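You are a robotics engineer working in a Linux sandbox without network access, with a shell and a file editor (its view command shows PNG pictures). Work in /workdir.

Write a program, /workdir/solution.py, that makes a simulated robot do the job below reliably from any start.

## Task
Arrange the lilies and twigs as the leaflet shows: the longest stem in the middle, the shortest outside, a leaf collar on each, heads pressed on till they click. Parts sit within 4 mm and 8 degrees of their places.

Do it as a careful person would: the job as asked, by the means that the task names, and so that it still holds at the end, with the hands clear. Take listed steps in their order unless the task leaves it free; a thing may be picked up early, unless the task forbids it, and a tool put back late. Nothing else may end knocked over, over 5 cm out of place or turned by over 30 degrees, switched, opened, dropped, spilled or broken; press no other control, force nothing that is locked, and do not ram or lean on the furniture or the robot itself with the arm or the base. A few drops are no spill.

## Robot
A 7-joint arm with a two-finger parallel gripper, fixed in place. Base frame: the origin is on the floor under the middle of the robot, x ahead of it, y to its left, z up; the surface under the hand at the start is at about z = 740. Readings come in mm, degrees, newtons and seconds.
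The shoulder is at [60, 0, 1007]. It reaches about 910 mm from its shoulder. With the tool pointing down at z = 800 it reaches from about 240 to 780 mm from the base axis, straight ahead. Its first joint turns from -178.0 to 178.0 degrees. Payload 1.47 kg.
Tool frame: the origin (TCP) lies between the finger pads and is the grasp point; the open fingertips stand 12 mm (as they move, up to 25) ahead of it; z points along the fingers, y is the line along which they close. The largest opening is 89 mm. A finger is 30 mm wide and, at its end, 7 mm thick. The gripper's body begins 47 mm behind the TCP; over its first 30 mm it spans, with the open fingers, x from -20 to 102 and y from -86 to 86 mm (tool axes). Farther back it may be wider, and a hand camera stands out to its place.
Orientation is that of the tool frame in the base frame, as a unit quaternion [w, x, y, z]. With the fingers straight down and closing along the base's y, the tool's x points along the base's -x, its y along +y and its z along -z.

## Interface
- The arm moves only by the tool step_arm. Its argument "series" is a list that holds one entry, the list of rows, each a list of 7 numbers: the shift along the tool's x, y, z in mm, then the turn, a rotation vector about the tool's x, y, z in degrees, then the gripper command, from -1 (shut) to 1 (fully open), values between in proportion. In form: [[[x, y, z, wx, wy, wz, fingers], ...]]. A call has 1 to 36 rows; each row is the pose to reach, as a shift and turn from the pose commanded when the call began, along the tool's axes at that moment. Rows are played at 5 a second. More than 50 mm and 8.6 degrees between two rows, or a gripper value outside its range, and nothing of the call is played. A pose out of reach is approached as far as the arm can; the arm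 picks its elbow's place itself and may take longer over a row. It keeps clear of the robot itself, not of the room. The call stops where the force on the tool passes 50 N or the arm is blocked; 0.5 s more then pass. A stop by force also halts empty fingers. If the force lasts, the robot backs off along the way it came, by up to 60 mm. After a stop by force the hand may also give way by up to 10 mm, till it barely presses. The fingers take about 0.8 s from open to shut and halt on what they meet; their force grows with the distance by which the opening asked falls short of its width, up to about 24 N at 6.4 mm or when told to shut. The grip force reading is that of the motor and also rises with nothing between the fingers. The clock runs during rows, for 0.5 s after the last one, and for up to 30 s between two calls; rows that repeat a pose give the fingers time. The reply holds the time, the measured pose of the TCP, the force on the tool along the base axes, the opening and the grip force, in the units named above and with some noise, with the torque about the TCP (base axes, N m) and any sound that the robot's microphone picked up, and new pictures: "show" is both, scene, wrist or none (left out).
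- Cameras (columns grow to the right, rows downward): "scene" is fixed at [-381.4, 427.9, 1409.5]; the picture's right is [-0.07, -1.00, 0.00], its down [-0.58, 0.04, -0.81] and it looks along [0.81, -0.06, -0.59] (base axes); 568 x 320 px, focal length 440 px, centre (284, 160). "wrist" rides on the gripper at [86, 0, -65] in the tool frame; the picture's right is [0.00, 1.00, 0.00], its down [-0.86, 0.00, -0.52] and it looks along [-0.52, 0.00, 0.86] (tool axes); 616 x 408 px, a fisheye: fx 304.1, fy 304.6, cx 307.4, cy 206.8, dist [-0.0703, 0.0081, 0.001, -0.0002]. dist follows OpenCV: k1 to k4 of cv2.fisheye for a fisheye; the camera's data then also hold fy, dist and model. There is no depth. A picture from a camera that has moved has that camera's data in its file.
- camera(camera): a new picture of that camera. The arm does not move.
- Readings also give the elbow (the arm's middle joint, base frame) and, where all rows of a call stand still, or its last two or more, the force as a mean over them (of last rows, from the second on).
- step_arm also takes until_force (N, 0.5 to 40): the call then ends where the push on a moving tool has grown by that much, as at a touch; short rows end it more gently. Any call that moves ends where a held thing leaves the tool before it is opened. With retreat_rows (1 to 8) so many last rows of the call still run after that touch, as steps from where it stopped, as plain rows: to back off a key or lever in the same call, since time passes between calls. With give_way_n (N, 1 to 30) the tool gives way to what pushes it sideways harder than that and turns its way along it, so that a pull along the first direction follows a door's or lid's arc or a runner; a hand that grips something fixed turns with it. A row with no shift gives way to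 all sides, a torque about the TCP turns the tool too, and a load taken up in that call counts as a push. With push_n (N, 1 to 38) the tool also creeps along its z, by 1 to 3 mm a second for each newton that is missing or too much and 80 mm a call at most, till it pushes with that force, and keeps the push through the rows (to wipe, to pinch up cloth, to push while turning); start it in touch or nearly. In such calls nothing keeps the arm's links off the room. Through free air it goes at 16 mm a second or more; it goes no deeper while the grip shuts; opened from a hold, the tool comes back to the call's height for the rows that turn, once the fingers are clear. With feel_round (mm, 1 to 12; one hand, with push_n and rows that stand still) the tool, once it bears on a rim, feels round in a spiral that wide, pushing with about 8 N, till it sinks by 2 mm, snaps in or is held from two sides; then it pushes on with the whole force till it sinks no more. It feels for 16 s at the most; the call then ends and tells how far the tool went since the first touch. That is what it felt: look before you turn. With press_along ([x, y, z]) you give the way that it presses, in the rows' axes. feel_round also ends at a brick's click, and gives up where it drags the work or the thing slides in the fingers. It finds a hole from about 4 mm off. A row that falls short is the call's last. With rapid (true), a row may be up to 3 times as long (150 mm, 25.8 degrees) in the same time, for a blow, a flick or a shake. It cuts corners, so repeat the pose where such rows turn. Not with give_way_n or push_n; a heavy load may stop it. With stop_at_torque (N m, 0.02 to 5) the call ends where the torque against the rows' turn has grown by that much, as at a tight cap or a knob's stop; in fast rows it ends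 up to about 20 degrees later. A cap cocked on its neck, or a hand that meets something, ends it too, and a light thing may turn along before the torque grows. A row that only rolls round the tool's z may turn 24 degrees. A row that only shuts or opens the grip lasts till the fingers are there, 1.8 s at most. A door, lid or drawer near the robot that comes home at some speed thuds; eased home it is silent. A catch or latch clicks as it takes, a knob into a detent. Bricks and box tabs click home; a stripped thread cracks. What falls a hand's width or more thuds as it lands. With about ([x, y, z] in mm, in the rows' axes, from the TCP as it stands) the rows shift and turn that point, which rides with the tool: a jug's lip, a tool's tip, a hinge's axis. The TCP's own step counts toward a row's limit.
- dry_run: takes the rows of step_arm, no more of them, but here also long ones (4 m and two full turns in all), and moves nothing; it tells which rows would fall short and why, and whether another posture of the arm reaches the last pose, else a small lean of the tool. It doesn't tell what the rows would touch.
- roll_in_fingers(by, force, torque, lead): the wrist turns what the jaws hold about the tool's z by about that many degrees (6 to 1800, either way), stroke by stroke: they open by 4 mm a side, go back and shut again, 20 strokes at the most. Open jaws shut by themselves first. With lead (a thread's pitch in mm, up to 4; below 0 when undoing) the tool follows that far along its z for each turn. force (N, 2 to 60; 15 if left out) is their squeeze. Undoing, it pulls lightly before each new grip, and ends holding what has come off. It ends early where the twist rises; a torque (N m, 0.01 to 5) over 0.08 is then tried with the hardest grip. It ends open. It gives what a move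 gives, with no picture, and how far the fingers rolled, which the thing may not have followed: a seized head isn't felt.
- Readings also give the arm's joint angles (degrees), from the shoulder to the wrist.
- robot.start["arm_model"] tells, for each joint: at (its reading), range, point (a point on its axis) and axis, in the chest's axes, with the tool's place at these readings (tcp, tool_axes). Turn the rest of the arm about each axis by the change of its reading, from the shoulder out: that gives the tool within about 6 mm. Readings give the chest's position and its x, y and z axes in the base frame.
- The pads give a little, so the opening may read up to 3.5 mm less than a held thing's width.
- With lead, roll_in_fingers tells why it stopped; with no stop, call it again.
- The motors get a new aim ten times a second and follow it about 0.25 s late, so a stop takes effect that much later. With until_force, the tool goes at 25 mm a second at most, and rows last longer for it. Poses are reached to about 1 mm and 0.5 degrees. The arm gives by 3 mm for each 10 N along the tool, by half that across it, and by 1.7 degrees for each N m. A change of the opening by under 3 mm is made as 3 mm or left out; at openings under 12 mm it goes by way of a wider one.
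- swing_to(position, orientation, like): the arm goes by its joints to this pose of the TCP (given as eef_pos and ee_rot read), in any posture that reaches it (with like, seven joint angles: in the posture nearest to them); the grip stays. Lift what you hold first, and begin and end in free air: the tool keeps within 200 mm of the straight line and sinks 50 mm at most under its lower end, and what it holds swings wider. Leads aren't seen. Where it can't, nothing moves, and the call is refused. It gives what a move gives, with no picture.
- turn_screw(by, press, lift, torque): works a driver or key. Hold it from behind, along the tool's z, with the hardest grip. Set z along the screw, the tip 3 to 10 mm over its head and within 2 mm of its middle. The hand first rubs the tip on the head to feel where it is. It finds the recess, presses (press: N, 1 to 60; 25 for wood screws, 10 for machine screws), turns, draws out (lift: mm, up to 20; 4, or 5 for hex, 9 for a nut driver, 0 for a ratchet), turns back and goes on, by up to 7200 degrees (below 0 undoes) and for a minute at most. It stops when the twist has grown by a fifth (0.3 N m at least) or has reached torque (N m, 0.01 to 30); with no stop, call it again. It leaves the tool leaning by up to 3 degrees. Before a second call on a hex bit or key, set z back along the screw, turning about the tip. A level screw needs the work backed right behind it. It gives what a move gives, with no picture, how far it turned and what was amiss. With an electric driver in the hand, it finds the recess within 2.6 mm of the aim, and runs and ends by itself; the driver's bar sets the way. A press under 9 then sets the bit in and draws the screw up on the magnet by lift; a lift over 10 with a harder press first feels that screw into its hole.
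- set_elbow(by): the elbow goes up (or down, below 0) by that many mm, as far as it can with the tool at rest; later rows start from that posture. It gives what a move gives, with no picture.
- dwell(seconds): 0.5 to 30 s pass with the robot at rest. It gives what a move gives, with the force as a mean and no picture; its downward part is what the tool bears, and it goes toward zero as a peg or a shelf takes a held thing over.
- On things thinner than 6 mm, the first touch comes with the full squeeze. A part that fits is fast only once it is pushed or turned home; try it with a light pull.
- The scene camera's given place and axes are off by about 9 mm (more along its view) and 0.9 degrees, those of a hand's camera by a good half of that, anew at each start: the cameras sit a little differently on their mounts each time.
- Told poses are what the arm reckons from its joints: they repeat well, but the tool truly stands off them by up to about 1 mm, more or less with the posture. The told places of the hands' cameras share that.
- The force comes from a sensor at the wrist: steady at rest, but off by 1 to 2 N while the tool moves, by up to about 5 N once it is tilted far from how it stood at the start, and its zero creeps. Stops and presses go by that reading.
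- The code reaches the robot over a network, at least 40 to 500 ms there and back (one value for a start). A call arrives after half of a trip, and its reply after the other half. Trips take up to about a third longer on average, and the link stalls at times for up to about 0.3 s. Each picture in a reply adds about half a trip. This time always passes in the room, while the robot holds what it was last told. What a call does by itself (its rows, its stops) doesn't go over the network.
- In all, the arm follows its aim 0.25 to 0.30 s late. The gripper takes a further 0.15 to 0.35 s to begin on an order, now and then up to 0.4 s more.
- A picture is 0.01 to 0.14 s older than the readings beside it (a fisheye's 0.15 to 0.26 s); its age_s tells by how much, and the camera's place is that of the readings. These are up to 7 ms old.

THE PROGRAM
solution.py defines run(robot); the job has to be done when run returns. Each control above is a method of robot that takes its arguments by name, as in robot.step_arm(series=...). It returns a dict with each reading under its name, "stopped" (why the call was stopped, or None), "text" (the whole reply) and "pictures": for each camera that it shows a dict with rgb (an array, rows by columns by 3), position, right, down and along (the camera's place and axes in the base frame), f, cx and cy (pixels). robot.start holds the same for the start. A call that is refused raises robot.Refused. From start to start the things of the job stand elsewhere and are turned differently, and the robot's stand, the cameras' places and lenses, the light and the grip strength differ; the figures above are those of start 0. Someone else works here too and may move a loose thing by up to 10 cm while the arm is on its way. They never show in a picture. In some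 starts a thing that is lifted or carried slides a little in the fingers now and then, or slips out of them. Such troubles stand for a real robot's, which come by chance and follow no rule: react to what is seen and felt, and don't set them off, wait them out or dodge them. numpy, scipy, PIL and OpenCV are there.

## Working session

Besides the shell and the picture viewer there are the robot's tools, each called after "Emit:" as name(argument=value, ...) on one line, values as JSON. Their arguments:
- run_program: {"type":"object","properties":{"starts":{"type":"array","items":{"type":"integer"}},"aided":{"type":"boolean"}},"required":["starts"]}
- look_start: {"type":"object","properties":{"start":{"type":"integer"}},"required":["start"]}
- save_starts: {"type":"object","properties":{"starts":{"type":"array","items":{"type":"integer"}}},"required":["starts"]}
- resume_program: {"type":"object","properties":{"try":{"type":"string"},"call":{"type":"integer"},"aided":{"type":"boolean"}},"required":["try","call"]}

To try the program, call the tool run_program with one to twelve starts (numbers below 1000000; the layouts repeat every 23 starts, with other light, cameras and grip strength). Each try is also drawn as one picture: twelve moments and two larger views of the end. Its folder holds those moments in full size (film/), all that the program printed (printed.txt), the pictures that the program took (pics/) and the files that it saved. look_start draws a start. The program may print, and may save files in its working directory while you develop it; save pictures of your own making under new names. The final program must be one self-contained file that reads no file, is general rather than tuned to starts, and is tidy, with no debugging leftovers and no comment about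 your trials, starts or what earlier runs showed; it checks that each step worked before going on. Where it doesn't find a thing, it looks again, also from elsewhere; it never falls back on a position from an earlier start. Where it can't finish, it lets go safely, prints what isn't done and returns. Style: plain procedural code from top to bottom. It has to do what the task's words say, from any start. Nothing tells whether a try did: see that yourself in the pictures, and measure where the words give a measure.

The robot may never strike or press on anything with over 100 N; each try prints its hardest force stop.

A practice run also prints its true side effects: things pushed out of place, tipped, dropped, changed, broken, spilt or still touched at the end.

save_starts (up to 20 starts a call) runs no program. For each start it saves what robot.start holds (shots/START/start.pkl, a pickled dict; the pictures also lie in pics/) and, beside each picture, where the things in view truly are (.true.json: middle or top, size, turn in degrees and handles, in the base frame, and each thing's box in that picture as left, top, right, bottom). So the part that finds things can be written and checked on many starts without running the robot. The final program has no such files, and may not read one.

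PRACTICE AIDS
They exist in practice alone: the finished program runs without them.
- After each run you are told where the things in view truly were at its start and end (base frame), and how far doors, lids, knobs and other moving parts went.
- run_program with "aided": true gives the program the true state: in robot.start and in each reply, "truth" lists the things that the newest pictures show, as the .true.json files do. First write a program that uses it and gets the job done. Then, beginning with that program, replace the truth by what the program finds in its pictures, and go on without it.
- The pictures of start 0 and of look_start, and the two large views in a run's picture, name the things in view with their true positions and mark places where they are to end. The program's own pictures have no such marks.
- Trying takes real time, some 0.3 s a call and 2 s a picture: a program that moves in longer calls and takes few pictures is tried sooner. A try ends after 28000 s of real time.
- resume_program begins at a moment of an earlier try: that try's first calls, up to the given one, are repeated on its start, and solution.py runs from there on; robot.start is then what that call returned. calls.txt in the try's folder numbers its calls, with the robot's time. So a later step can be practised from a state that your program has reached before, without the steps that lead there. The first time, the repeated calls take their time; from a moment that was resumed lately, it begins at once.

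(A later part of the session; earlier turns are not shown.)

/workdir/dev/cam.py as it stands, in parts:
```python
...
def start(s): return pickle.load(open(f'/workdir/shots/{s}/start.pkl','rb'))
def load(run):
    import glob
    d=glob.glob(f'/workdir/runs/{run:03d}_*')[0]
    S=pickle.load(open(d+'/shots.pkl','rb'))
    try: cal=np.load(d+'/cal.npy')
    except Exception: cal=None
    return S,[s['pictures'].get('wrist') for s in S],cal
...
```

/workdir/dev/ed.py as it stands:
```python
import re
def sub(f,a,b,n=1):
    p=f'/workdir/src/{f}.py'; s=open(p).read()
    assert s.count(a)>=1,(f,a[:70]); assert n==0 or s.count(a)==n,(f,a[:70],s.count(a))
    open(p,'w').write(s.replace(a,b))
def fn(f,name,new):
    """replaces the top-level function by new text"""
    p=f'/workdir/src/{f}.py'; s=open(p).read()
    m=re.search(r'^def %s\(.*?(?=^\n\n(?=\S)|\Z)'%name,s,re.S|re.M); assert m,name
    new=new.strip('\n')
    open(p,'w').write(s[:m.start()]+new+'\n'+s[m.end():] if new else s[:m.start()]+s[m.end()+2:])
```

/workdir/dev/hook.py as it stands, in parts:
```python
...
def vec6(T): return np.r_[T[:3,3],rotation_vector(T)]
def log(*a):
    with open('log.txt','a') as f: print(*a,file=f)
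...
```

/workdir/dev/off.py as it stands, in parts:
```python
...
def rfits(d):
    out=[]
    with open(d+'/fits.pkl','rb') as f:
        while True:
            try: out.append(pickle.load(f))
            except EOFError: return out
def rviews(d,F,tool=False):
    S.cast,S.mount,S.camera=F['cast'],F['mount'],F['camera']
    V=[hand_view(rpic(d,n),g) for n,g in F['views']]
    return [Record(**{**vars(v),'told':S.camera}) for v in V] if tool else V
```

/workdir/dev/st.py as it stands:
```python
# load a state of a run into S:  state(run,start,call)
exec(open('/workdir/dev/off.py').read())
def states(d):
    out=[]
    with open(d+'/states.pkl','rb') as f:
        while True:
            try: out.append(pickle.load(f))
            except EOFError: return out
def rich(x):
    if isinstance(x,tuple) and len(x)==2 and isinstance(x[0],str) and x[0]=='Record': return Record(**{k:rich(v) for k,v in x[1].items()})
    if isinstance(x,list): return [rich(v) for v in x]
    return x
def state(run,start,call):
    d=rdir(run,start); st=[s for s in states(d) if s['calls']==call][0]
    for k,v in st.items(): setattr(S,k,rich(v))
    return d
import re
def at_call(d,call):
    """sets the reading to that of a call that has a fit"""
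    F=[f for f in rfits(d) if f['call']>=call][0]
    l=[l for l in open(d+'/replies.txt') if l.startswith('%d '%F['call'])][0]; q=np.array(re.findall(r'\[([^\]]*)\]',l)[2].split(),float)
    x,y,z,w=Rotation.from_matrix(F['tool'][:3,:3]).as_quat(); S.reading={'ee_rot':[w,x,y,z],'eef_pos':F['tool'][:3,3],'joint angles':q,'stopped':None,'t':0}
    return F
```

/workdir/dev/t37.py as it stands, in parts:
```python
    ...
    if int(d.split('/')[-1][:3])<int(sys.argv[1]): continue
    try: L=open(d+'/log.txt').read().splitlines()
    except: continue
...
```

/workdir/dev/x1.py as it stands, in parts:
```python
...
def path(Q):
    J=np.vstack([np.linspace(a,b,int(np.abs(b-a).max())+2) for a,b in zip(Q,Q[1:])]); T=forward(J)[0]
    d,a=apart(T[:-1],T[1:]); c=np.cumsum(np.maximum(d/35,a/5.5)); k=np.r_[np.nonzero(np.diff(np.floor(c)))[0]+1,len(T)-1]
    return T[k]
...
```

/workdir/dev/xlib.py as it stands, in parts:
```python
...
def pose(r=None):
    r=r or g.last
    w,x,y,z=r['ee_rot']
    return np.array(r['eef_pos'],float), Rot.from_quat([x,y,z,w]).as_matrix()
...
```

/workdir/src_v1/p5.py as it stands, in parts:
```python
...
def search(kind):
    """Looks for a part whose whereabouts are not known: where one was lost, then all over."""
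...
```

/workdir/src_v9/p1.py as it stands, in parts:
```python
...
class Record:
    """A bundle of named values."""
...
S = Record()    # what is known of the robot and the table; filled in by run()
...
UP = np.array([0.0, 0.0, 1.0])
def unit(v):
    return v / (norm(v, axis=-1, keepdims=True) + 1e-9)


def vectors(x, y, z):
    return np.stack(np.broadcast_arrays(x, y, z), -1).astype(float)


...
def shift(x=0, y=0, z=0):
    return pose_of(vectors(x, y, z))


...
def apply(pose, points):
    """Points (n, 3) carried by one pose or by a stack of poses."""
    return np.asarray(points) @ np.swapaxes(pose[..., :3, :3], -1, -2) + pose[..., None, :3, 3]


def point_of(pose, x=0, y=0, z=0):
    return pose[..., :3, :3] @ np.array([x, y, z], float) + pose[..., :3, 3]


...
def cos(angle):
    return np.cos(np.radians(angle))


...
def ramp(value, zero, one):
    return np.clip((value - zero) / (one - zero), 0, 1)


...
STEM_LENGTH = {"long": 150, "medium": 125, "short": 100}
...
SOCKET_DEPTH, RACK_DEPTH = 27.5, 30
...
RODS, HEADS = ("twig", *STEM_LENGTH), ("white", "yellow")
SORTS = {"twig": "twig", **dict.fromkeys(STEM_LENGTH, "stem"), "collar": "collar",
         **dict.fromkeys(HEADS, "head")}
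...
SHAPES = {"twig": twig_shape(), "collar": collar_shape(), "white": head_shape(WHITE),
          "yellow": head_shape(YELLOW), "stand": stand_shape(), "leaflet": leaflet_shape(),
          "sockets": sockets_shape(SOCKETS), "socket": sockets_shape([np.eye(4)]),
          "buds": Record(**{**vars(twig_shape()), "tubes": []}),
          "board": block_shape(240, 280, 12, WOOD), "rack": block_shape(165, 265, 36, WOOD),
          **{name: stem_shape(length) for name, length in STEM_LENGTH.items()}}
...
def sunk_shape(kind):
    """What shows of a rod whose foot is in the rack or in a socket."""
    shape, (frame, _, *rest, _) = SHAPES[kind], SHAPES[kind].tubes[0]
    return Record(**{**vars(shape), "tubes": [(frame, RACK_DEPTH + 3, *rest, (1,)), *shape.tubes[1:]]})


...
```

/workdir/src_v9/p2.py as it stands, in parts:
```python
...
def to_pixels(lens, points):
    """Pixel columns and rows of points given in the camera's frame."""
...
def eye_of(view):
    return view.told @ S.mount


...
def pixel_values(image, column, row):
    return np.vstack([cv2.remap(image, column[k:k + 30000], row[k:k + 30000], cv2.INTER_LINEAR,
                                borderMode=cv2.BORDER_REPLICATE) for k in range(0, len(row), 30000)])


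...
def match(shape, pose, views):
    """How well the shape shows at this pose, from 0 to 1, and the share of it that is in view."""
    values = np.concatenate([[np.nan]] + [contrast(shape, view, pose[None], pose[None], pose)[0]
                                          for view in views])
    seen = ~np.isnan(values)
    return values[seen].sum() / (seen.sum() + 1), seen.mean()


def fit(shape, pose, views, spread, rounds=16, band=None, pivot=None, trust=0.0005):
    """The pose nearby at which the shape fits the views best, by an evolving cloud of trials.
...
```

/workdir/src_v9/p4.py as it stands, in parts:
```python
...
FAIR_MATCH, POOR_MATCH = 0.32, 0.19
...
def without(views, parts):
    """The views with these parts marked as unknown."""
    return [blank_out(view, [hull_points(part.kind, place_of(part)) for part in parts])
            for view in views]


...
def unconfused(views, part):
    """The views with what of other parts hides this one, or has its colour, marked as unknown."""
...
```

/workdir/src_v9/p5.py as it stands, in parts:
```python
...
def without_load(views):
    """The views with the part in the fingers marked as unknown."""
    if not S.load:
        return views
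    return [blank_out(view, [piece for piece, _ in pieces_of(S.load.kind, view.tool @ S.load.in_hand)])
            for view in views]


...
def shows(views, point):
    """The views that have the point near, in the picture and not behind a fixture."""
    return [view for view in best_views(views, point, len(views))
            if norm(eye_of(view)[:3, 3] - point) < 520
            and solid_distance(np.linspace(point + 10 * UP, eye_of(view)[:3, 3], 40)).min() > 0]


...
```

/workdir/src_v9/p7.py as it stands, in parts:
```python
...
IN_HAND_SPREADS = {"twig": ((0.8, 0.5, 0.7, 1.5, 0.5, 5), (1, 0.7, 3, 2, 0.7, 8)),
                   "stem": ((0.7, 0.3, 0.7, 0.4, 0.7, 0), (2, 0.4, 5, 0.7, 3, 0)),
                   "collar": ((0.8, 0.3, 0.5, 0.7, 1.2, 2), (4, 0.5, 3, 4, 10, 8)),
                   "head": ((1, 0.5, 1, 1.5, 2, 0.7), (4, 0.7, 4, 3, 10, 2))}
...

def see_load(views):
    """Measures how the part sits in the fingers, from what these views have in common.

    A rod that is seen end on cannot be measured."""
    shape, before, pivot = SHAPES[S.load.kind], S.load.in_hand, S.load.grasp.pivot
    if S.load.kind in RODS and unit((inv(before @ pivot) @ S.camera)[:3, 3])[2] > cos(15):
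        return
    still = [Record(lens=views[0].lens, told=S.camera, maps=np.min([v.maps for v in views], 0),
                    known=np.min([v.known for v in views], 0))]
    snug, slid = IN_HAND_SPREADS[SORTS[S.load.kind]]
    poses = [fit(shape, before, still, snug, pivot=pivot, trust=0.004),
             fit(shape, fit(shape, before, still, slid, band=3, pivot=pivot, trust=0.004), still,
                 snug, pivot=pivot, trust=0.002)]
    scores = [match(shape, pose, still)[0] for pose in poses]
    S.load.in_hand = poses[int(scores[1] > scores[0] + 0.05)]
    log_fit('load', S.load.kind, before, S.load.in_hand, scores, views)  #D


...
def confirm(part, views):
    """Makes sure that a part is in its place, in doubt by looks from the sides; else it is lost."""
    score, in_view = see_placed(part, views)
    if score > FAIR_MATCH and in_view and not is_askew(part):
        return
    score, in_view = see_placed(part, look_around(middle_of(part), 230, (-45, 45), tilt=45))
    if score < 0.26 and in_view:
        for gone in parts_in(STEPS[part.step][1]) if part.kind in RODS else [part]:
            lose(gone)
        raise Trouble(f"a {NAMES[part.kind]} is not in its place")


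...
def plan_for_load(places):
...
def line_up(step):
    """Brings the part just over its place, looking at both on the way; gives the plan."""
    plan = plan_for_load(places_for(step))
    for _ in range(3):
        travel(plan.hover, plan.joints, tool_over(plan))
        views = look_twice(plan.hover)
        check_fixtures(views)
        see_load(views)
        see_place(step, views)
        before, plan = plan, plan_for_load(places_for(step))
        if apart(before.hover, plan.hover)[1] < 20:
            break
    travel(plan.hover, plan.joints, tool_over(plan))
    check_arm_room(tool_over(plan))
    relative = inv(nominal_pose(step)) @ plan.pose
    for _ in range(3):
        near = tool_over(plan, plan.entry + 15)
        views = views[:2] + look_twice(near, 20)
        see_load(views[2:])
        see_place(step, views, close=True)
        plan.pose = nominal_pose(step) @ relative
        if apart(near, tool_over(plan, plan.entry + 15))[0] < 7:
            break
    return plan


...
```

View /workdir/v/sf.png

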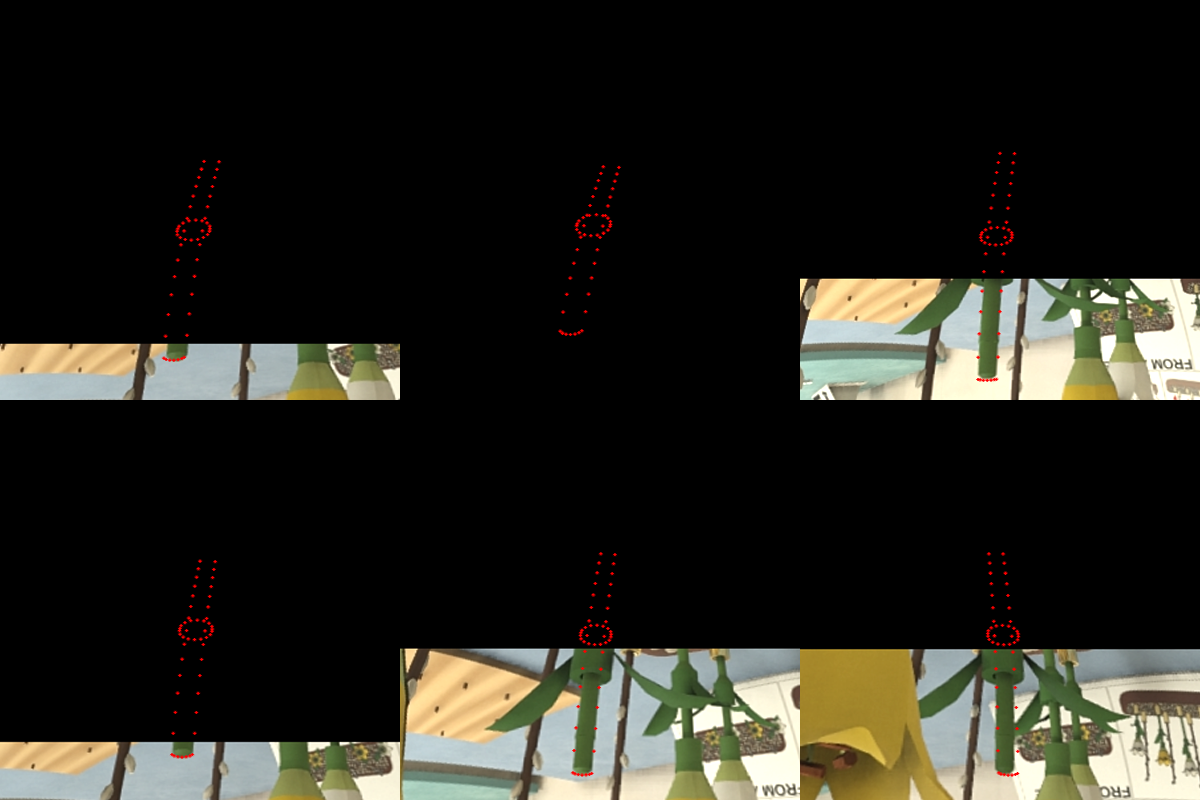

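```bash
cd /workdir && cat > dev/t39.py <<'E'
# stem fits while a head is held: error of the stem's middle along the line of sight, by variant
exec(open('/workdir/dev/st.py').read())
import collections
part_=int(sys.argv[1]); out=[]
D=[d for d in sorted(glob.glob('/workdir/runs/0[23]*_start*')) if int(d.split('/')[-1][:3])>=27 and os.path.exists(d+'/fits.pkl')]
for d in D[part_::2]:
    FS=rfits(d); seq=[]; groups=[]
    for i,F in enumerate(FS):
        if F['tag']=='part' or F['tag'].startswith('placed') and F['kind'] in HEADS:
            if seq: groups.append(seq); seq=[]
        if F['tag'].startswith('placed') and F['kind'] in STEM_LENGTH and F['in_hand'] is not None:
            L=[G for G in FS[max(0,i-3):i] if G['tag']=='load' and G['call']==F['call']]
            if L and L[0]['kind'] in HEADS: F['load']=L[0]['kind']; seq.append(F)
    for seq in groups:
        seq=seq[:2]
        if len(seq)<2 or len(seq[1]['views'])<4: continue
        F=seq[1]; kind=F['kind']; T=[t for G in seq for t in G['truth'] or [] if kind in t['name']]
        c=point_of(F['before'],z=STEM_LENGTH[kind]/2)
        T=[t for t in T if norm(c-t['centre'])<15]
        if not T: continue
        true=np.array(T[-1]['centre']); VV=[]
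        for G in seq:
            S.fixtures=G['fixtures']; S.load=Record(kind=G['load'],in_hand=G['in_hand'])
            S.parts=[Record(kind=k,pose=p,step=None) for k,p,s in G['parts']]
            me=min(S.parts,key=lambda p:norm(p.pose[:3,3]-G['after'][:3,3])+99*(p.kind!=kind))
            VV.append(unconfused(without_load(rviews(d,G)),me))
        across=unit(np.cross(UP,F['tool'][:3,1])); side=np.cross(UP,across); shape=sunk_shape(kind); res=[]
        tilt=np.degrees(np.arccos(-F['tool'][2,2]))
        def err(p): e=point_of(p,z=STEM_LENGTH[kind]/2)-true; return e@across,e@side
        res.append(err(seq[0]['before']))
        for spread,trust in (((0.7,0.7,0,1.8,1.8,0),0.003),((0.7,0.7,1,1.8,1.8,0),0.003),((0.5,0.5,1.5,1.8,1.8,0),0.006)):
            p=seq[0]['before']
            for V in VV:
                q=fit(shape,p,V,spread,pivot=shift(z=SOCKET_DEPTH/2),trust=trust); sc,seen=match(shape,q,V)
                dz=(inv(p)@q@shift(z=SOCKET_DEPTH/2))[2,3]-SOCKET_DEPTH/2
                if sc>FAIR_MATCH and seen*len(V)>0.3: p=q@shift(z=-dz)
            res.append(err(p))
        out.append((d[-12:],F['call'],kind,tilt,np.array(res),dz))
pickle.dump(out,open(f'/tmp/t39_{part_}.pkl','wb'))
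E
export OMP_NUM_THREADS=1 OPENBLAS_NUM_THREADS=1; (timeout 550 python dev/t39.py 0 & timeout 550 python dev/t39.py 1; wait); cat > dev/t39s.py <<'E'
import pickle,numpy as np
np.set_printoptions(precision=2,suppress=True,linewidth=160)
o=sum([pickle.load(open(f'/tmp/t39_{k}.pkl','rb')) for k in (0,1)],[])
t=np.array([x[3] for x in o]); R=np.array([x[4] for x in o]); dz=np.array([x[5] for x in o])
for lo,hi in ((0,42),(42,55),(55,67),(67,99)):
    m=(t>=lo)&(t<hi); print(lo,hi,m.sum(),'along mean',R[m,:,0].mean(0),'sd',R[m,:,0].std(0),'side mean',R[m,:,1].mean(0),'sd',R[m,:,1].std(0),'dz %.2f'%dz[m].mean())
for x in o:
    if abs(x[4][1:]).max()>2: print(x[0],x[1],x[2],'%.0f'%x[3],x[4][:,0],x[4][:,1])
E
python dev/t39s.py
```

```text
0 42 29 along mean [0.7  0.58 0.   0.16] sd [1.06 0.77 0.73 0.74] side mean [ 0.34 -0.25 -0.27 -0.09] sd [1.28 0.62 0.61 0.68] dz -1.14
42 55 30 along mean [0.39 0.89 0.31 0.37] sd [1.59 0.94 0.95 0.99] side mean [-0.28 -0.49 -0.49 -0.41] sd [1.36 0.77 0.7  0.8 ] dz -1.19
55 67 31 along mean [-0.86  0.43 -0.27 -0.32] sd [1.13 0.76 0.68 0.7 ] side mean [-0.61 -0.72 -0.7  -0.68] sd [1.36 0.73 0.72 0.75] dz -1.29
67 99 36 along mean [-0.75  0.66 -0.   -0.02] sd [1.28 1.1  0.88 0.89] side mean [-0.27 -0.31 -0.32 -0.25] sd [1.23 0.88 0.78 0.87] dz -1.21
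/028_start46 440 short 66 [-4.2  -1.33 -1.63 -1.89] [-1.48 -1.95 -2.03 -2.04]
/028_start46 538 medium 42 [1.03 2.13 1.   1.2 ] [-0.49 -1.14 -1.38 -1.3 ]
/029_start53 465 short 57 [-1.77 -0.02 -0.89 -0.87] [-3.08 -2.12 -1.87 -2.09]
/029_start58 584 short 27 [-0.87  0.26  0.05  0.07] [3.76 1.67 1.5  2.02]
/032_start83 509 medium 82 [0.19 1.9  0.46 0.48] [-2.48 -2.33 -2.07 -2.23]
034_start117 492 short 37 [1.14 2.32 1.65 1.39] [-1.03  0.14  0.31  0.17]
034_start125 523 long 75 [1.64 3.48 1.81 1.8 ] [0.76 0.71 0.84 0.79]
/027_start33 519 long 72 [0.85 2.33 2.3  2.16] [-0.67 -0.87 -0.91 -0.8 ]
/027_start42 522 medium 71 [0.63 2.08 1.22 1.25] [-0.94 -1.2  -1.08 -1.09]
/028_start51 449 short 57 [-2.5  -0.14 -0.54 -0.77] [-1.73 -2.16 -2.19 -1.72]
/029_start54 607 long 45 [1.58 2.46 2.08 2.13] [1.16 0.62 0.53 0.7 ]
034_start118 414 short 85 [-1.07  0.82 -1.03 -0.94] [-2.18 -2.44 -1.84 -2.03]
034_start118 532 medium 48 [-1.51  1.    0.38  0.33] [-3.11 -2.07 -2.14 -2.28]
034_start118 590 medium 48 [1.26 3.05 2.18 2.24] [ 1.03 -0.52 -0.44 -0.  ]
034_start118 646 long 45 [-1.29 -0.71 -1.26 -1.3 ] [-1.95 -1.96 -1.97 -2.17]
/034_start73 614 long 56 [-2.67 -1.15 -2.07 -2.08] [ 0.26  0.07 -0.18 -0.16]
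```

```bash
cd /workdir && cat > /tmp/e1.py <<'E'
exec(open('/workdir/dev/ed.py').read())
fn('p7','see_load','''def seen_from_hand(views):
    """The views in the tool's frame, with what may hide a rod in the fingers marked as unknown."""
    views = without(views, S.parts) if S.load.kind in RODS else views
    return [Record(**{**vars(view), "told": S.camera}) for view in views]


def see_load(views):
    """Measures how the part sits in the fingers; a rod that is seen end on cannot be measured.

    A head or a collar is told from its background by what the views have in common."""
    shape, before, pivot = SHAPES[S.load.kind], S.load.in_hand, S.load.grasp.pivot
    still = seen_from_hand(views)
    if S.load.kind not in RODS:
        still = [Record(lens=views[0].lens, told=S.camera, maps=np.min([v.maps for v in views], 0),
                        known=np.min([v.known for v in views], 0))]
    elif unit((inv(before @ pivot) @ S.camera)[:3, 3])[2] > cos(15):
        return
    snug, slid = IN_HAND_SPREADS[SORTS[S.load.kind]]
    poses = [fit(shape, before, still, snug, pivot=pivot, trust=0.004),
             fit(shape, fit(shape, before, still, slid, band=3, pivot=pivot, trust=0.004), still,
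                 snug, pivot=pivot, trust=0.002)]
    scores = [match(shape, pose, still)[0] for pose in poses]
    S.load.in_hand = poses[int(scores[1] > scores[0] + 0.05)]
    log_fit('load', S.load.kind, before, S.load.in_hand, scores, views)  #D


def see_foot(views):
    """Measures how a twig that is held near its top has turned in the fingers, by its foot.

    Its bark is hard to tell from the stand's wood, except by the very shade that it shows."""
    before, pivot = S.load.in_hand, S.load.grasp.pivot
    if S.load.kind != "twig" or pivot[2, 3] < 120:
        return
    views = seen_from_hand(views)
    column, row = to_pixels(views[0].lens, apply(inv(eye_of(views[0])) @ before,
                                                 [vectors(0, 0, np.arange(12, 40))]))
    shade = np.median([pixel_values(view.lens["rgb"], column, row) for view in views], (0, 1, 2))
    for view in views:
        view.maps = np.float32([255 * ramp(norm(view.lens["rgb"] - shade, axis=-1), 30, 10)])
    pose = fit(SHAPES["foot"], before, views, (0, 0, 0, 0.3, 1.2, 0), pivot=pivot, trust=0.015)
    score = match(SHAPES["foot"], pose, views)[0]
    if score > POOR_MATCH:
        S.load.in_hand = pose
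    log_fit('foot', 'twig', before, pose, (score, *(pose - before)[:3, 3]), views)  #D
''')
sub('p1','''          "buds": Record(''','''          "foot": Record(tubes=[(np.eye(4), 0, 2.7, 8, 2.7, 0, (0,))], rims=[], middle=0, band=2),
          "buds": Record(''')
sub('p7','''        see_load(views[2:])
''','''        see_load(views[2:])
        see_foot(views)
''')
sub('p7','''        see_load(views)
        before, plan = plan, plan_for_load(spare''','''        see_load(views)
        see_foot(views)
        before, plan = plan, plan_for_load(spare''')
E
python /tmp/e1.py; cat > dev/t40.py <<'E'
# replays in-hand fits of rods: foot position new - old, and the engage outcome
exec(open('/workdir/dev/st.py').read())
LAST={}
def log_fit(tag,kind,b,a,score,views): LAST[tag]=score
part_=int(sys.argv[1]); out=[]
D=[d for d in sorted(glob.glob('/workdir/runs/0[23]*_start*')) if int(d.split('/')[-1][:3])>=27 and os.path.exists(d+'/fits.pkl')]
for d in D[part_::2]:
    FS=[F for F in rfits(d) if F['tag'] in('load','part')]; L=open(d+'/log.txt').read()
    for i in range(1,len(FS)-1):
        A,B=FS[i],FS[i+1]
        if FS[i-1]['tag']!='part' or A['tag']!='load' or B['tag']!='load' or A['kind'] not in RODS: continue
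        if A['kind']!='twig' and (i+part_)%3 and abs(vec6(inv(A['before'])@B['after'])[:3]).max()<3: continue
        rest=L[L.index('fit load %s #%d '%(B['kind'],B['call'])):]; rest=rest[:re.search('===|\nplan|$',rest).start()]
        if '  socket' not in rest: continue
        E=re.findall(r'engage \[([^\]]*)\] \w+ height (\S+)',rest)
        if not E: continue
        S.load=Record(kind=A['kind'],in_hand=A['before'],grasp=Record(pivot=A['pivot'])); S.parts=[Record(kind=k,pose=p,step=None) for k,p,s in A['parts']]
        V,W=rviews(d,A),rviews(d,B); LAST.clear()
        see_load(V); see_load(W); mid=S.load.in_hand; see_foot(V+W)
        def df(p): return (inv(B['after']@B['pivot'])@p)[:3,3]+[0,0,B['pivot'][2,3]]
        P=B['after']@B['pivot']; sg=np.sign(P[0,0])
        e=lambda p: (p-B['after'])[:3,3]@np.column_stack([unit(np.cross(P[:3,2],[0,1,0])),[0,1,0],P[:3,2]])
        out.append((d[-12:],B['call'],A['kind'],A['pivot'][2,3],np.degrees(np.arctan2(P[0,2],-P[2,2])),e(mid),e(S.load.in_hand),LAST.get('foot',[0])[0],len(E),E[-1][0],E[0][1],'not in its place' in rest))
pickle.dump(out,open(f'/tmp/t40_{part_}.pkl','wb'))
E
cat > dev/t40s.py <<'E'
import pickle,numpy as np
np.set_printoptions(precision=1,suppress=True,linewidth=160)
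o=sum([pickle.load(open(f'/tmp/t40_{k}.pkl','rb')) for k in (0,1)],[])
for tw in (1,0):
  for lo,hi in ((-99,-18),(-18,-6),(-6,6),(6,30),(30,200)):
    g=[x for x in o if (x[2]=='twig')==tw and lo<=x[4]<hi and x[8]==1 and not x[11]]
    if g: print('twig' if tw else 'stem',lo,hi,len(g),'load',np.mean([x[5] for x in g],0),np.std([x[5] for x in g],0),'foot',np.mean([x[6] for x in g],0),np.std([x[6] for x in g],0),'score %.2f min %.2f'%(np.mean([x[7] for x in g]),min(x[7] for x in g)))
for x in o:
    if x[8]>1 or x[11] or abs(x[6]).max()>1.8: print(x[0],x[1],x[2],x[3],'%.0f'%x[4],x[5],x[6],'%.2f'%x[7],*x[8:])
E
export OMP_NUM_THREADS=1 OPENBLAS_NUM_THREADS=1; (timeout 550 python dev/t40.py 0 & timeout 550 python dev/t40.py 1; wait);python dev/t40s.py
```

```text
twig -99 -18 9 load [-0.3  0.  -0.5] [0.7 0.2 1. ] foot [-0.7 -0.  -0.4] [1.4 0.3 1. ] score 0.84 min 0.55
twig -18 -6 1 load [-0.6  0.2 -0.3] [0. 0. 0.] foot [-0.5  0.3 -0.3] [0. 0. 0.] score 0.61 min 0.61
twig -6 6 30 load [ 0. -0. -0.] [0.5 0.2 0.2] foot [-0.6 -0.2 -0. ] [0.7 0.3 0.2] score 0.90 min 0.77
twig 6 30 9 load [ 0.1 -0.  -0.1] [0.1 0.1 0.1] foot [-0.6 -0.2 -0.1] [0.4 0.2 0.1] score 0.91 min 0.79
twig 30 200 2 load [0.1 0.6 0.3] [0.2 0.7 0. ] foot [0.1 0.6 0.3] [0.2 0.7 0. ] score 0.00 min 0.00
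stem -18 -6 2 load [0.1 0.  0.1] [0. 0. 0.] foot [0.1 0.  0.1] [0. 0. 0.] score 0.00 min 0.00
stem -6 6 9 load [ 0.2 -0.   0.1] [0.1 0.  0.2] foot [ 0.2 -0.   0.1] [0.1 0.  0.2] score 0.00 min 0.00
stem 6 30 1 load [ 0.2 -0.  -0.2] [0. 0. 0.] foot [ 0.2 -0.  -0.2] [0. 0. 0.] score 0.00 min 0.00
/031_start73 122 twig 182.0 10 [29.9  1.3 -0.9] [30.   1.3 -0.8] 0.67 1 -0.4  0.  -1.9 True
/031_start73 177 twig 49.0 62 [-3.9 -1.8 -8.6] [-3.9 -1.8 -8.6] 0.00 1 -0.4  0.  13.9 True
/031_start73 351 twig 49.0 72 [-11.9   0.2  -0.6] [-11.9   0.2  -0.6] 0.00 1 -0.4  0.  -1.9 True
/031_start73 434 twig 150.0 80 [-1.3  0.2  2.9] [-0.3  0.   2.9] 0.92 1 -0.4  0.  -1.9 True
/031_start78 237 short 72.0 -16 [ 0.3 -0.1  0.1] [ 0.3 -0.1  0.1] 0.00 2 -2.2  0.  26.6 False
034_start136 88 twig 165.0 -25 [0.2 0.1 0. ] [ 0.4 -0.4  0. ] 0.64 12 -3.6  0.  28.0 False
034_start136 167 twig 165.0 -25 [-0.4 -0.   0. ] [4.4 0.1 0.1] 0.65 6 -0.9  1.4 27.9 True
034_start136 313 twig 49.0 80 [ 0.7 -0.3 -1. ] [ 0.7 -0.3 -1. ] 0.00 3 0.2 0.6 28.5 False
034_start136 390 medium 97.0 4 [ 7.8  1.  -1. ] [ 7.8  1.  -1. ] 0.00 1 -0.6  0.  -0.4 True
034_start136 708 twig 182.0 -34 [ 5.5  0.8 -0.3] [ 4.8  0.4 -0.3] 0.78 13  2.8 -1.1 29.9 True
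/031_start83 75 twig 165.0 -24 [-1.6 -0.2  0. ] [-4.3 -0.2  0.1] 0.55 1 -0.4  0.  -1.2 False
/031_start83 128 twig 165.0 -34 [1.1 0.  0.2] [2.4 0.3 0.2] 0.68 2 -2.  0. 26.8 False
/031_start83 229 short 72.0 -0 [ 0.1  0.  -0. ] [ 0.1  0.  -0. ] 0.00 2 -2.2  0.  25.5 False
034_start118 137 twig 165.0 -24 [-1.6  0.2 -3.1] [-1.6  0.3 -3.1] 0.95 1 -0.4  0.  2.8 False
034_start131 140 twig 165.0 -25 [ 0.2 -0.   0.1] [-0.3  0.   0.1] 0.95 4 -1.2  1.4 27.2 False
034_start131 219 medium 97.0 -0 [ 0.3 -0.   0. ] [ 0.3 -0.   0. ] 0.00 2 -2.2  0.  27.2 False
```

```bash
cd /workdir && wc -l src/*.py && cat src/p1.py
```

```text
   283 src/p1.py
   288 src/p2.py
   221 src/p3.py
   371 src/p4.py
   470 src/p5.py
   380 src/p6.py
   640 src/p7.py
  2653 total
"""Arranges silk lilies and willow twigs in their stand, in the order of the leaflet.

Lengths are in mm and angles in degrees. A pose is a 4 x 4 matrix, in the base frame unless
said otherwise. A part's origin is the middle of its foot and its z runs along its axis.
"""
from contextlib import suppress
from functools import cache
from itertools import islice, product

import cv2
import numpy as np
from numpy.linalg import inv, norm
from scipy.optimize import least_squares
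from scipy.spatial import cKDTree
from scipy.spatial.transform import Rotation


class Record:
    """A bundle of named values."""

    def __init__(self, **values):
        vars(self).update(values)


class Trouble(Exception):
    """A step did not work out and has to be begun again from a fresh look."""


S = Record()    # what is known of the robot and the table; filled in by run()


# ---------------------------------------------------------------- geometry

UP = np.array([0.0, 0.0, 1.0])


def unit(v):
    return v / (norm(v, axis=-1, keepdims=True) + 1e-9)


def vectors(x, y, z):
    return np.stack(np.broadcast_arrays(x, y, z), -1).astype(float)


def pose_of(position, axes=np.eye(3)):
    position, axes = np.asarray(position, float), np.asarray(axes, float)
    pose = np.zeros(np.broadcast_shapes(position.shape[:-1], axes.shape[:-2]) + (4, 4))
    pose[..., :3, :3], pose[..., :3, 3], pose[..., 3, 3] = axes, position, 1
    return pose


def shift(x=0, y=0, z=0):
    return pose_of(vectors(x, y, z))


def turn(x=0, y=0, z=0):
    """The rotation by this rotation vector."""
    vector = vectors(x, y, z)
    axes = Rotation.from_rotvec(vector.reshape(-1, 3), degrees=True).as_matrix()
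    return pose_of(np.zeros(3), axes.reshape(vector.shape[:-1] + (3, 3)))


def hand_axes(heading, tilt):
    """The tool pointing down, its camera toward the heading, its fingers leaning that way by tilt."""
    return turn(z=heading) @ turn(y=np.negative(tilt)) @ turn(x=180)


def rotation_vector(pose):
    return Rotation.from_matrix(pose[..., :3, :3]).as_rotvec(degrees=True)


def apply(pose, points):
    """Points (n, 3) carried by one pose or by a stack of poses."""
    return np.asarray(points) @ np.swapaxes(pose[..., :3, :3], -1, -2) + pose[..., None, :3, 3]


def point_of(pose, x=0, y=0, z=0):
    return pose[..., :3, :3] @ np.array([x, y, z], float) + pose[..., :3, 3]


def between(a, b, shares):
    """Poses on the straight way from a to b."""
    way = inv(a) @ b
    shares = np.asarray(shares, float)[:, None]
    return a @ pose_of(shares * way[:3, 3]) @ turn(*(shares * rotation_vector(way)).T)


def apart(a, b):
    """The distance and the angle between two poses."""
    way = inv(a) @ b
    return norm(way[..., :3, 3], axis=-1), norm(rotation_vector(way), axis=-1)


def angle_between(a, b):
    return np.degrees(np.arctan2(norm(np.cross(a, b)), a @ b))


def bearing(v):
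    return np.degrees(np.arctan2(v[..., 1], v[..., 0]))


def cos(angle):
    return np.cos(np.radians(angle))


def sin(angle):
    return np.sin(np.radians(angle))


def combinations(*values):
    """Every combination of the values, as one flat array for each argument."""
    return [a.ravel() for a in np.meshgrid(*values, indexing="ij")]


def ramp(value, zero, one):
    return np.clip((value - zero) / (one - zero), 0, 1)


# ---------------------------------------------------------------- the parts and the fixtures

TABLE, GREEN, PLANT, WHITE, YELLOW, BRASS, WOOD, BARK, THING, LIGHT = range(10)    # colour classes

STEM_LENGTH = {"long": 150, "medium": 125, "short": 100}
TWIG_LENGTH = 209.5
BUD_HEIGHTS = np.array([71, 91, 107, 122, 140, 156, 172, 190, 206])
BUD_ANGLES = 137.5 * np.arange(9)
SOCKET_DEPTH, RACK_DEPTH = 27.5, 30
COLLAR_DROP = 52      # a collar rests this far under the top of its stem
HEAD_DEPTH = 12.5     # a head has clicked when the stem is this deep in it
HEAD_HEIGHT = 61.5

# The sockets in the stand's frame: x and y of the mouth, then the lean toward x and toward y.
SOCKET_TABLE = [(-132, -22.3, -10, 0), (-66, -22.3, -5, 0), (0, -22.3, 0, 0), (66, -22.3, 5, 0),
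                (132, -22.3, 10, 0), (-103, 30.3, -7, 7), (-35, 30.3, -3, 7), (35, 30.3, 3, 7),
                (103, 30.3, 7, 7)]
SOCKETS = [shift(x, y, 65.5) @ turn(-back, side) @ shift(z=-SOCKET_DEPTH)
           for x, y, side, back in SOCKET_TABLE]

# The fixtures' footprints (x and y from, x and y to), their heights, and the pegs of the board.
FOOTPRINTS = {"board": (-120, -140, 120, 140), "rack": (-82, -132, 82, 132),
              "stand": (-165, -52, 165, 52), "leaflet": (-210, 0, 210, 195)}
HEIGHTS = {"board": 12, "rack": 36, "stand": 42, "leaflet": 265}
PEGS = np.array([(x, y, 18) for x, ys in ((70, (-115, -57.5, 0, 57.5, 115)), (-10, (-95, 0, 95)),
                                          (-95, (-47.5, 47.5))) for y in ys])

# The leaflet's steps: which part goes to which socket, and how it is turned there.
STEPS = [("twig", 5, 0), ("twig", 6, 0), ("twig", 7, 0), ("twig", 8, 0),
         ("long", 2, 0), ("medium", 1, 0), ("medium", 3, 0), ("short", 0, 0), ("short", 4, 0),
         ("collar", 0, 55), ("collar", 4, 125), ("collar", 1, 115), ("collar", 3, 65),
         ("collar", 2, 80),
         ("white", 0, 0), ("white", 4, 0), ("yellow", 1, 0), ("yellow", 3, 0), ("white", 2, 0)]
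RODS, HEADS = ("twig", *STEM_LENGTH), ("white", "yellow")
SORTS = {"twig": "twig", **dict.fromkeys(STEM_LENGTH, "stem"), "collar": "collar",
         **dict.fromkeys(HEADS, "head")}
NAMES = {"twig": "twig", **{kind: f"{kind} stem" for kind in STEM_LENGTH}, "collar": "leaf collar",
         **{kind: f"{kind} head" for kind in HEADS}}

# A shape is made of:
#   tubes: bodies of revolution (pose, h0, r0, h1, r1, colour, ends that show against others),
#   rims:  fixed edge points (points, outward directions, colour),
#   balls: spheres (x, y, z, radius) that fill it,
#   patches: convex pieces (corners, colour), for telling what hides what.


def balls_along(profile, pitch=5):
    heights, radii = np.transpose(profile)
    h = np.linspace(heights[0], heights[-1], int(np.ptp(heights) / pitch) + 2)
    return np.column_stack([0 * h, 0 * h, h, np.interp(h, heights, radii)])


def blade(profile, angles):
    """The edges, their outward directions, the ribs and the strips of leaves round the axis.

    The profile lists radius, height and half width from the root to the tip."""
    r, h, w = np.transpose(profile)
    tip = unit(vectors(r[-1] - r[-2], 0, h[-1] - h[-2]))
    edge = np.vstack([vectors(r, w, h)[:-1], vectors(r, -w, h)[:-1], [[r[-1], 0, h[-1]]]])
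    out = np.vstack([[[0, 1, 0]] * (len(r) - 1), [[0, -1, 0]] * (len(r) - 1), [tip]])
    spins = turn(z=angles)
    strips = np.stack([vectors(r, side * w, h)[k:len(r) - 1 + k] for k in (0, 1) for side in (1, -1)], 1)
    return *[apply(spins, p).reshape(-1, 3) for p in (edge, out, vectors(r, 0, h)[:-1])], [
        apply(spin, strip) for spin in spins for strip in strips]


def patches_of(tubes, strips, colour):
    angle = np.arange(0, 360, 30)
    ring = vectors(cos(angle), sin(angle), 0)
    return [(np.vstack([r0 * ring + h0 * UP, r1 * ring + h1 * UP]), shade)
            for _, h0, r0, h1, r1, shade, _ in tubes] + [(strip, colour) for strip in strips]


def stem_shape(length):
    bead = length - 53
    return Record(tubes=[(np.eye(4), 0, 3, length, 3, GREEN, (0, 1)),
                         (np.eye(4), bead - 2.8, 5.3, bead - 1.2, 5.3, GREEN, (0, 1))], rims=[],
                  balls=np.vstack([balls_along([(3, 3), (length - 2, 3)]), [0, 0, bead - 2, 5.5]]),
                  middle=length / 2, band=2)


def twig_shape():
    buds = vectors(4.8 * cos(BUD_ANGLES), 4.8 * sin(BUD_ANGLES), BUD_HEIGHTS)
    return Record(tubes=[(np.eye(4), 0, 3, TWIG_LENGTH, 2.2, BARK, (0, 1))], rims=[], buds=buds,
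                  balls=np.vstack([balls_along([(3, 3), (TWIG_LENGTH - 1, 2.3)]),
                                   np.column_stack([buds, np.full(9, 3.2)])]),
                  middle=TWIG_LENGTH / 2, band=2)


def collar_shape():
    leaf = [(12, 13.7, 5.2), (17, 20, 7.1), (22, 24, 7.3), (27, 27, 6.7), (32, 28.4, 5.3),
            (37, 28.8, 3.2), (41.4, 28.2, 0)]
    edge, out, rib, strips = blade(leaf, [0, 180])
    tubes, fill = [(np.eye(4), 0, 7, 15, 7, GREEN, (0, 1))], np.vstack([edge * [1, 0.7, 1], rib])
    return Record(tubes=tubes, rims=[(edge, out, GREEN)], patches=patches_of(tubes, strips, GREEN),
                  balls=np.vstack([balls_along([(6, 7), (9, 7)]),
                                   np.column_stack([fill, np.full(len(fill), 2)])]),
                  middle=12, band=2)


def head_shape(colour):
    petal = [(17, 51, 7.8), (19, 56, 8), (22.5, 60, 5.8), (27.4, 61.3, 0)]
    edge, out, rib, strips = blade(petal, np.arange(0, 360, 60))
    tubes = [(np.eye(4), 0, 6.75, 18, 6.75, GREEN, (0,)), (np.eye(4), 18, 7.4, 30.6, 13.4, PLANT, ()),
             (np.eye(4), 30.6, 13.4, 50, 17.9, colour, ())]
    fill = np.vstack([edge, rib])
    return Record(tubes=tubes, rims=[(edge, out, colour)], patches=patches_of(tubes, strips, colour),
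                  balls=np.vstack([balls_along([(5, 6.75), (17, 6.75), (31, 12.5), (46, 16.5)]),
                                   np.column_stack([fill, np.full(len(fill), 1.5)])]),
                  middle=30, band=2)


def block_shape(length, width, height, colour, corner=0):
    """A block on the table, known by its upright sides."""
    x, y = np.linspace(-1, 1, 14) * (length / 2 - corner - 4), np.linspace(-1, 1, 10) * (
        width / 2 - corner - 4)
    edge = np.vstack([vectors(x, width / 2, 0), vectors(x, -width / 2, 0),
                      vectors(length / 2, y, 0), vectors(-length / 2, y, 0)])
    out = np.repeat([[0, 1, 0], [0, -1, 0], [1, 0, 0], [-1, 0, 0]], [14, 14, 10, 10], axis=0)
    return Record(tubes=[], rims=[], sides=(edge, out, colour),
                  size=np.array([length, width, height]), middle=0, band=7)


def sockets_shape(sockets):
    """Brass tubes, each with a bright lip round a dark hole."""
    angle = np.arange(0, 360, 30 if len(sockets) > 1 else 20)
    ring = vectors(cos(angle), sin(angle), 0)
    lip, out = np.vstack([7 * ring, 4 * ring]) + SOCKET_DEPTH * UP, np.vstack([ring, -ring])
    return Record(tubes=[(socket, 8, 6.3, 23, 6.3, BRASS, ()) for socket in sockets],
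                  rims=[(apply(socket, lip), out, LIGHT) for socket in sockets], middle=0, band=1.4)


def stand_shape():
    shape = block_shape(330, 105, 35, WOOD, corner=25)
    shape.tubes = [(socket, 8, 6.3, 25, 6.3, BRASS, ()) for socket in SOCKETS]
    return shape


def leaflet_shape():
    """The leaflet's origin is the middle of its front edge; its face leans back along y."""
    x, rise = np.linspace(-200, 200, 20), np.linspace(10, 250, 12)
    edge = np.vstack([vectors(x, 0, 1), vectors(210, 0.6 * rise, rise),
                      vectors(-210, 0.6 * rise, rise)])
    out = np.repeat([[0, -1, 0], [1, 0, 0], [-1, 0, 0]], [20, 12, 12], axis=0)
    return Record(tubes=[], rims=[(edge, out, THING)], middle=0, band=8)


SHAPES = {"twig": twig_shape(), "collar": collar_shape(), "white": head_shape(WHITE),
          "yellow": head_shape(YELLOW), "stand": stand_shape(), "leaflet": leaflet_shape(),
          "sockets": sockets_shape(SOCKETS), "socket": sockets_shape([np.eye(4)]),
          "foot": Record(tubes=[(np.eye(4), 0, 2.7, 8, 2.7, 0, (0,))], rims=[], middle=0, band=2),
          "buds": Record(**{**vars(twig_shape()), "tubes": []}),
          "board": block_shape(240, 280, 12, WOOD), "rack": block_shape(165, 265, 36, WOOD),
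          **{name: stem_shape(length) for name, length in STEM_LENGTH.items()}}


@cache
def sunk_shape(kind):
    """What shows of a rod whose foot is in the rack or in a socket."""
    shape, (frame, _, *rest, _) = SHAPES[kind], SHAPES[kind].tubes[0]
    return Record(**{**vars(shape), "tubes": [(frame, RACK_DEPTH + 3, *rest, (1,)), *shape.tubes[1:]]})


def shape_at(kind, pose):
    return sunk_shape(kind) if kind in RODS and pose[2, 2] > 0.9 else SHAPES[kind]
```

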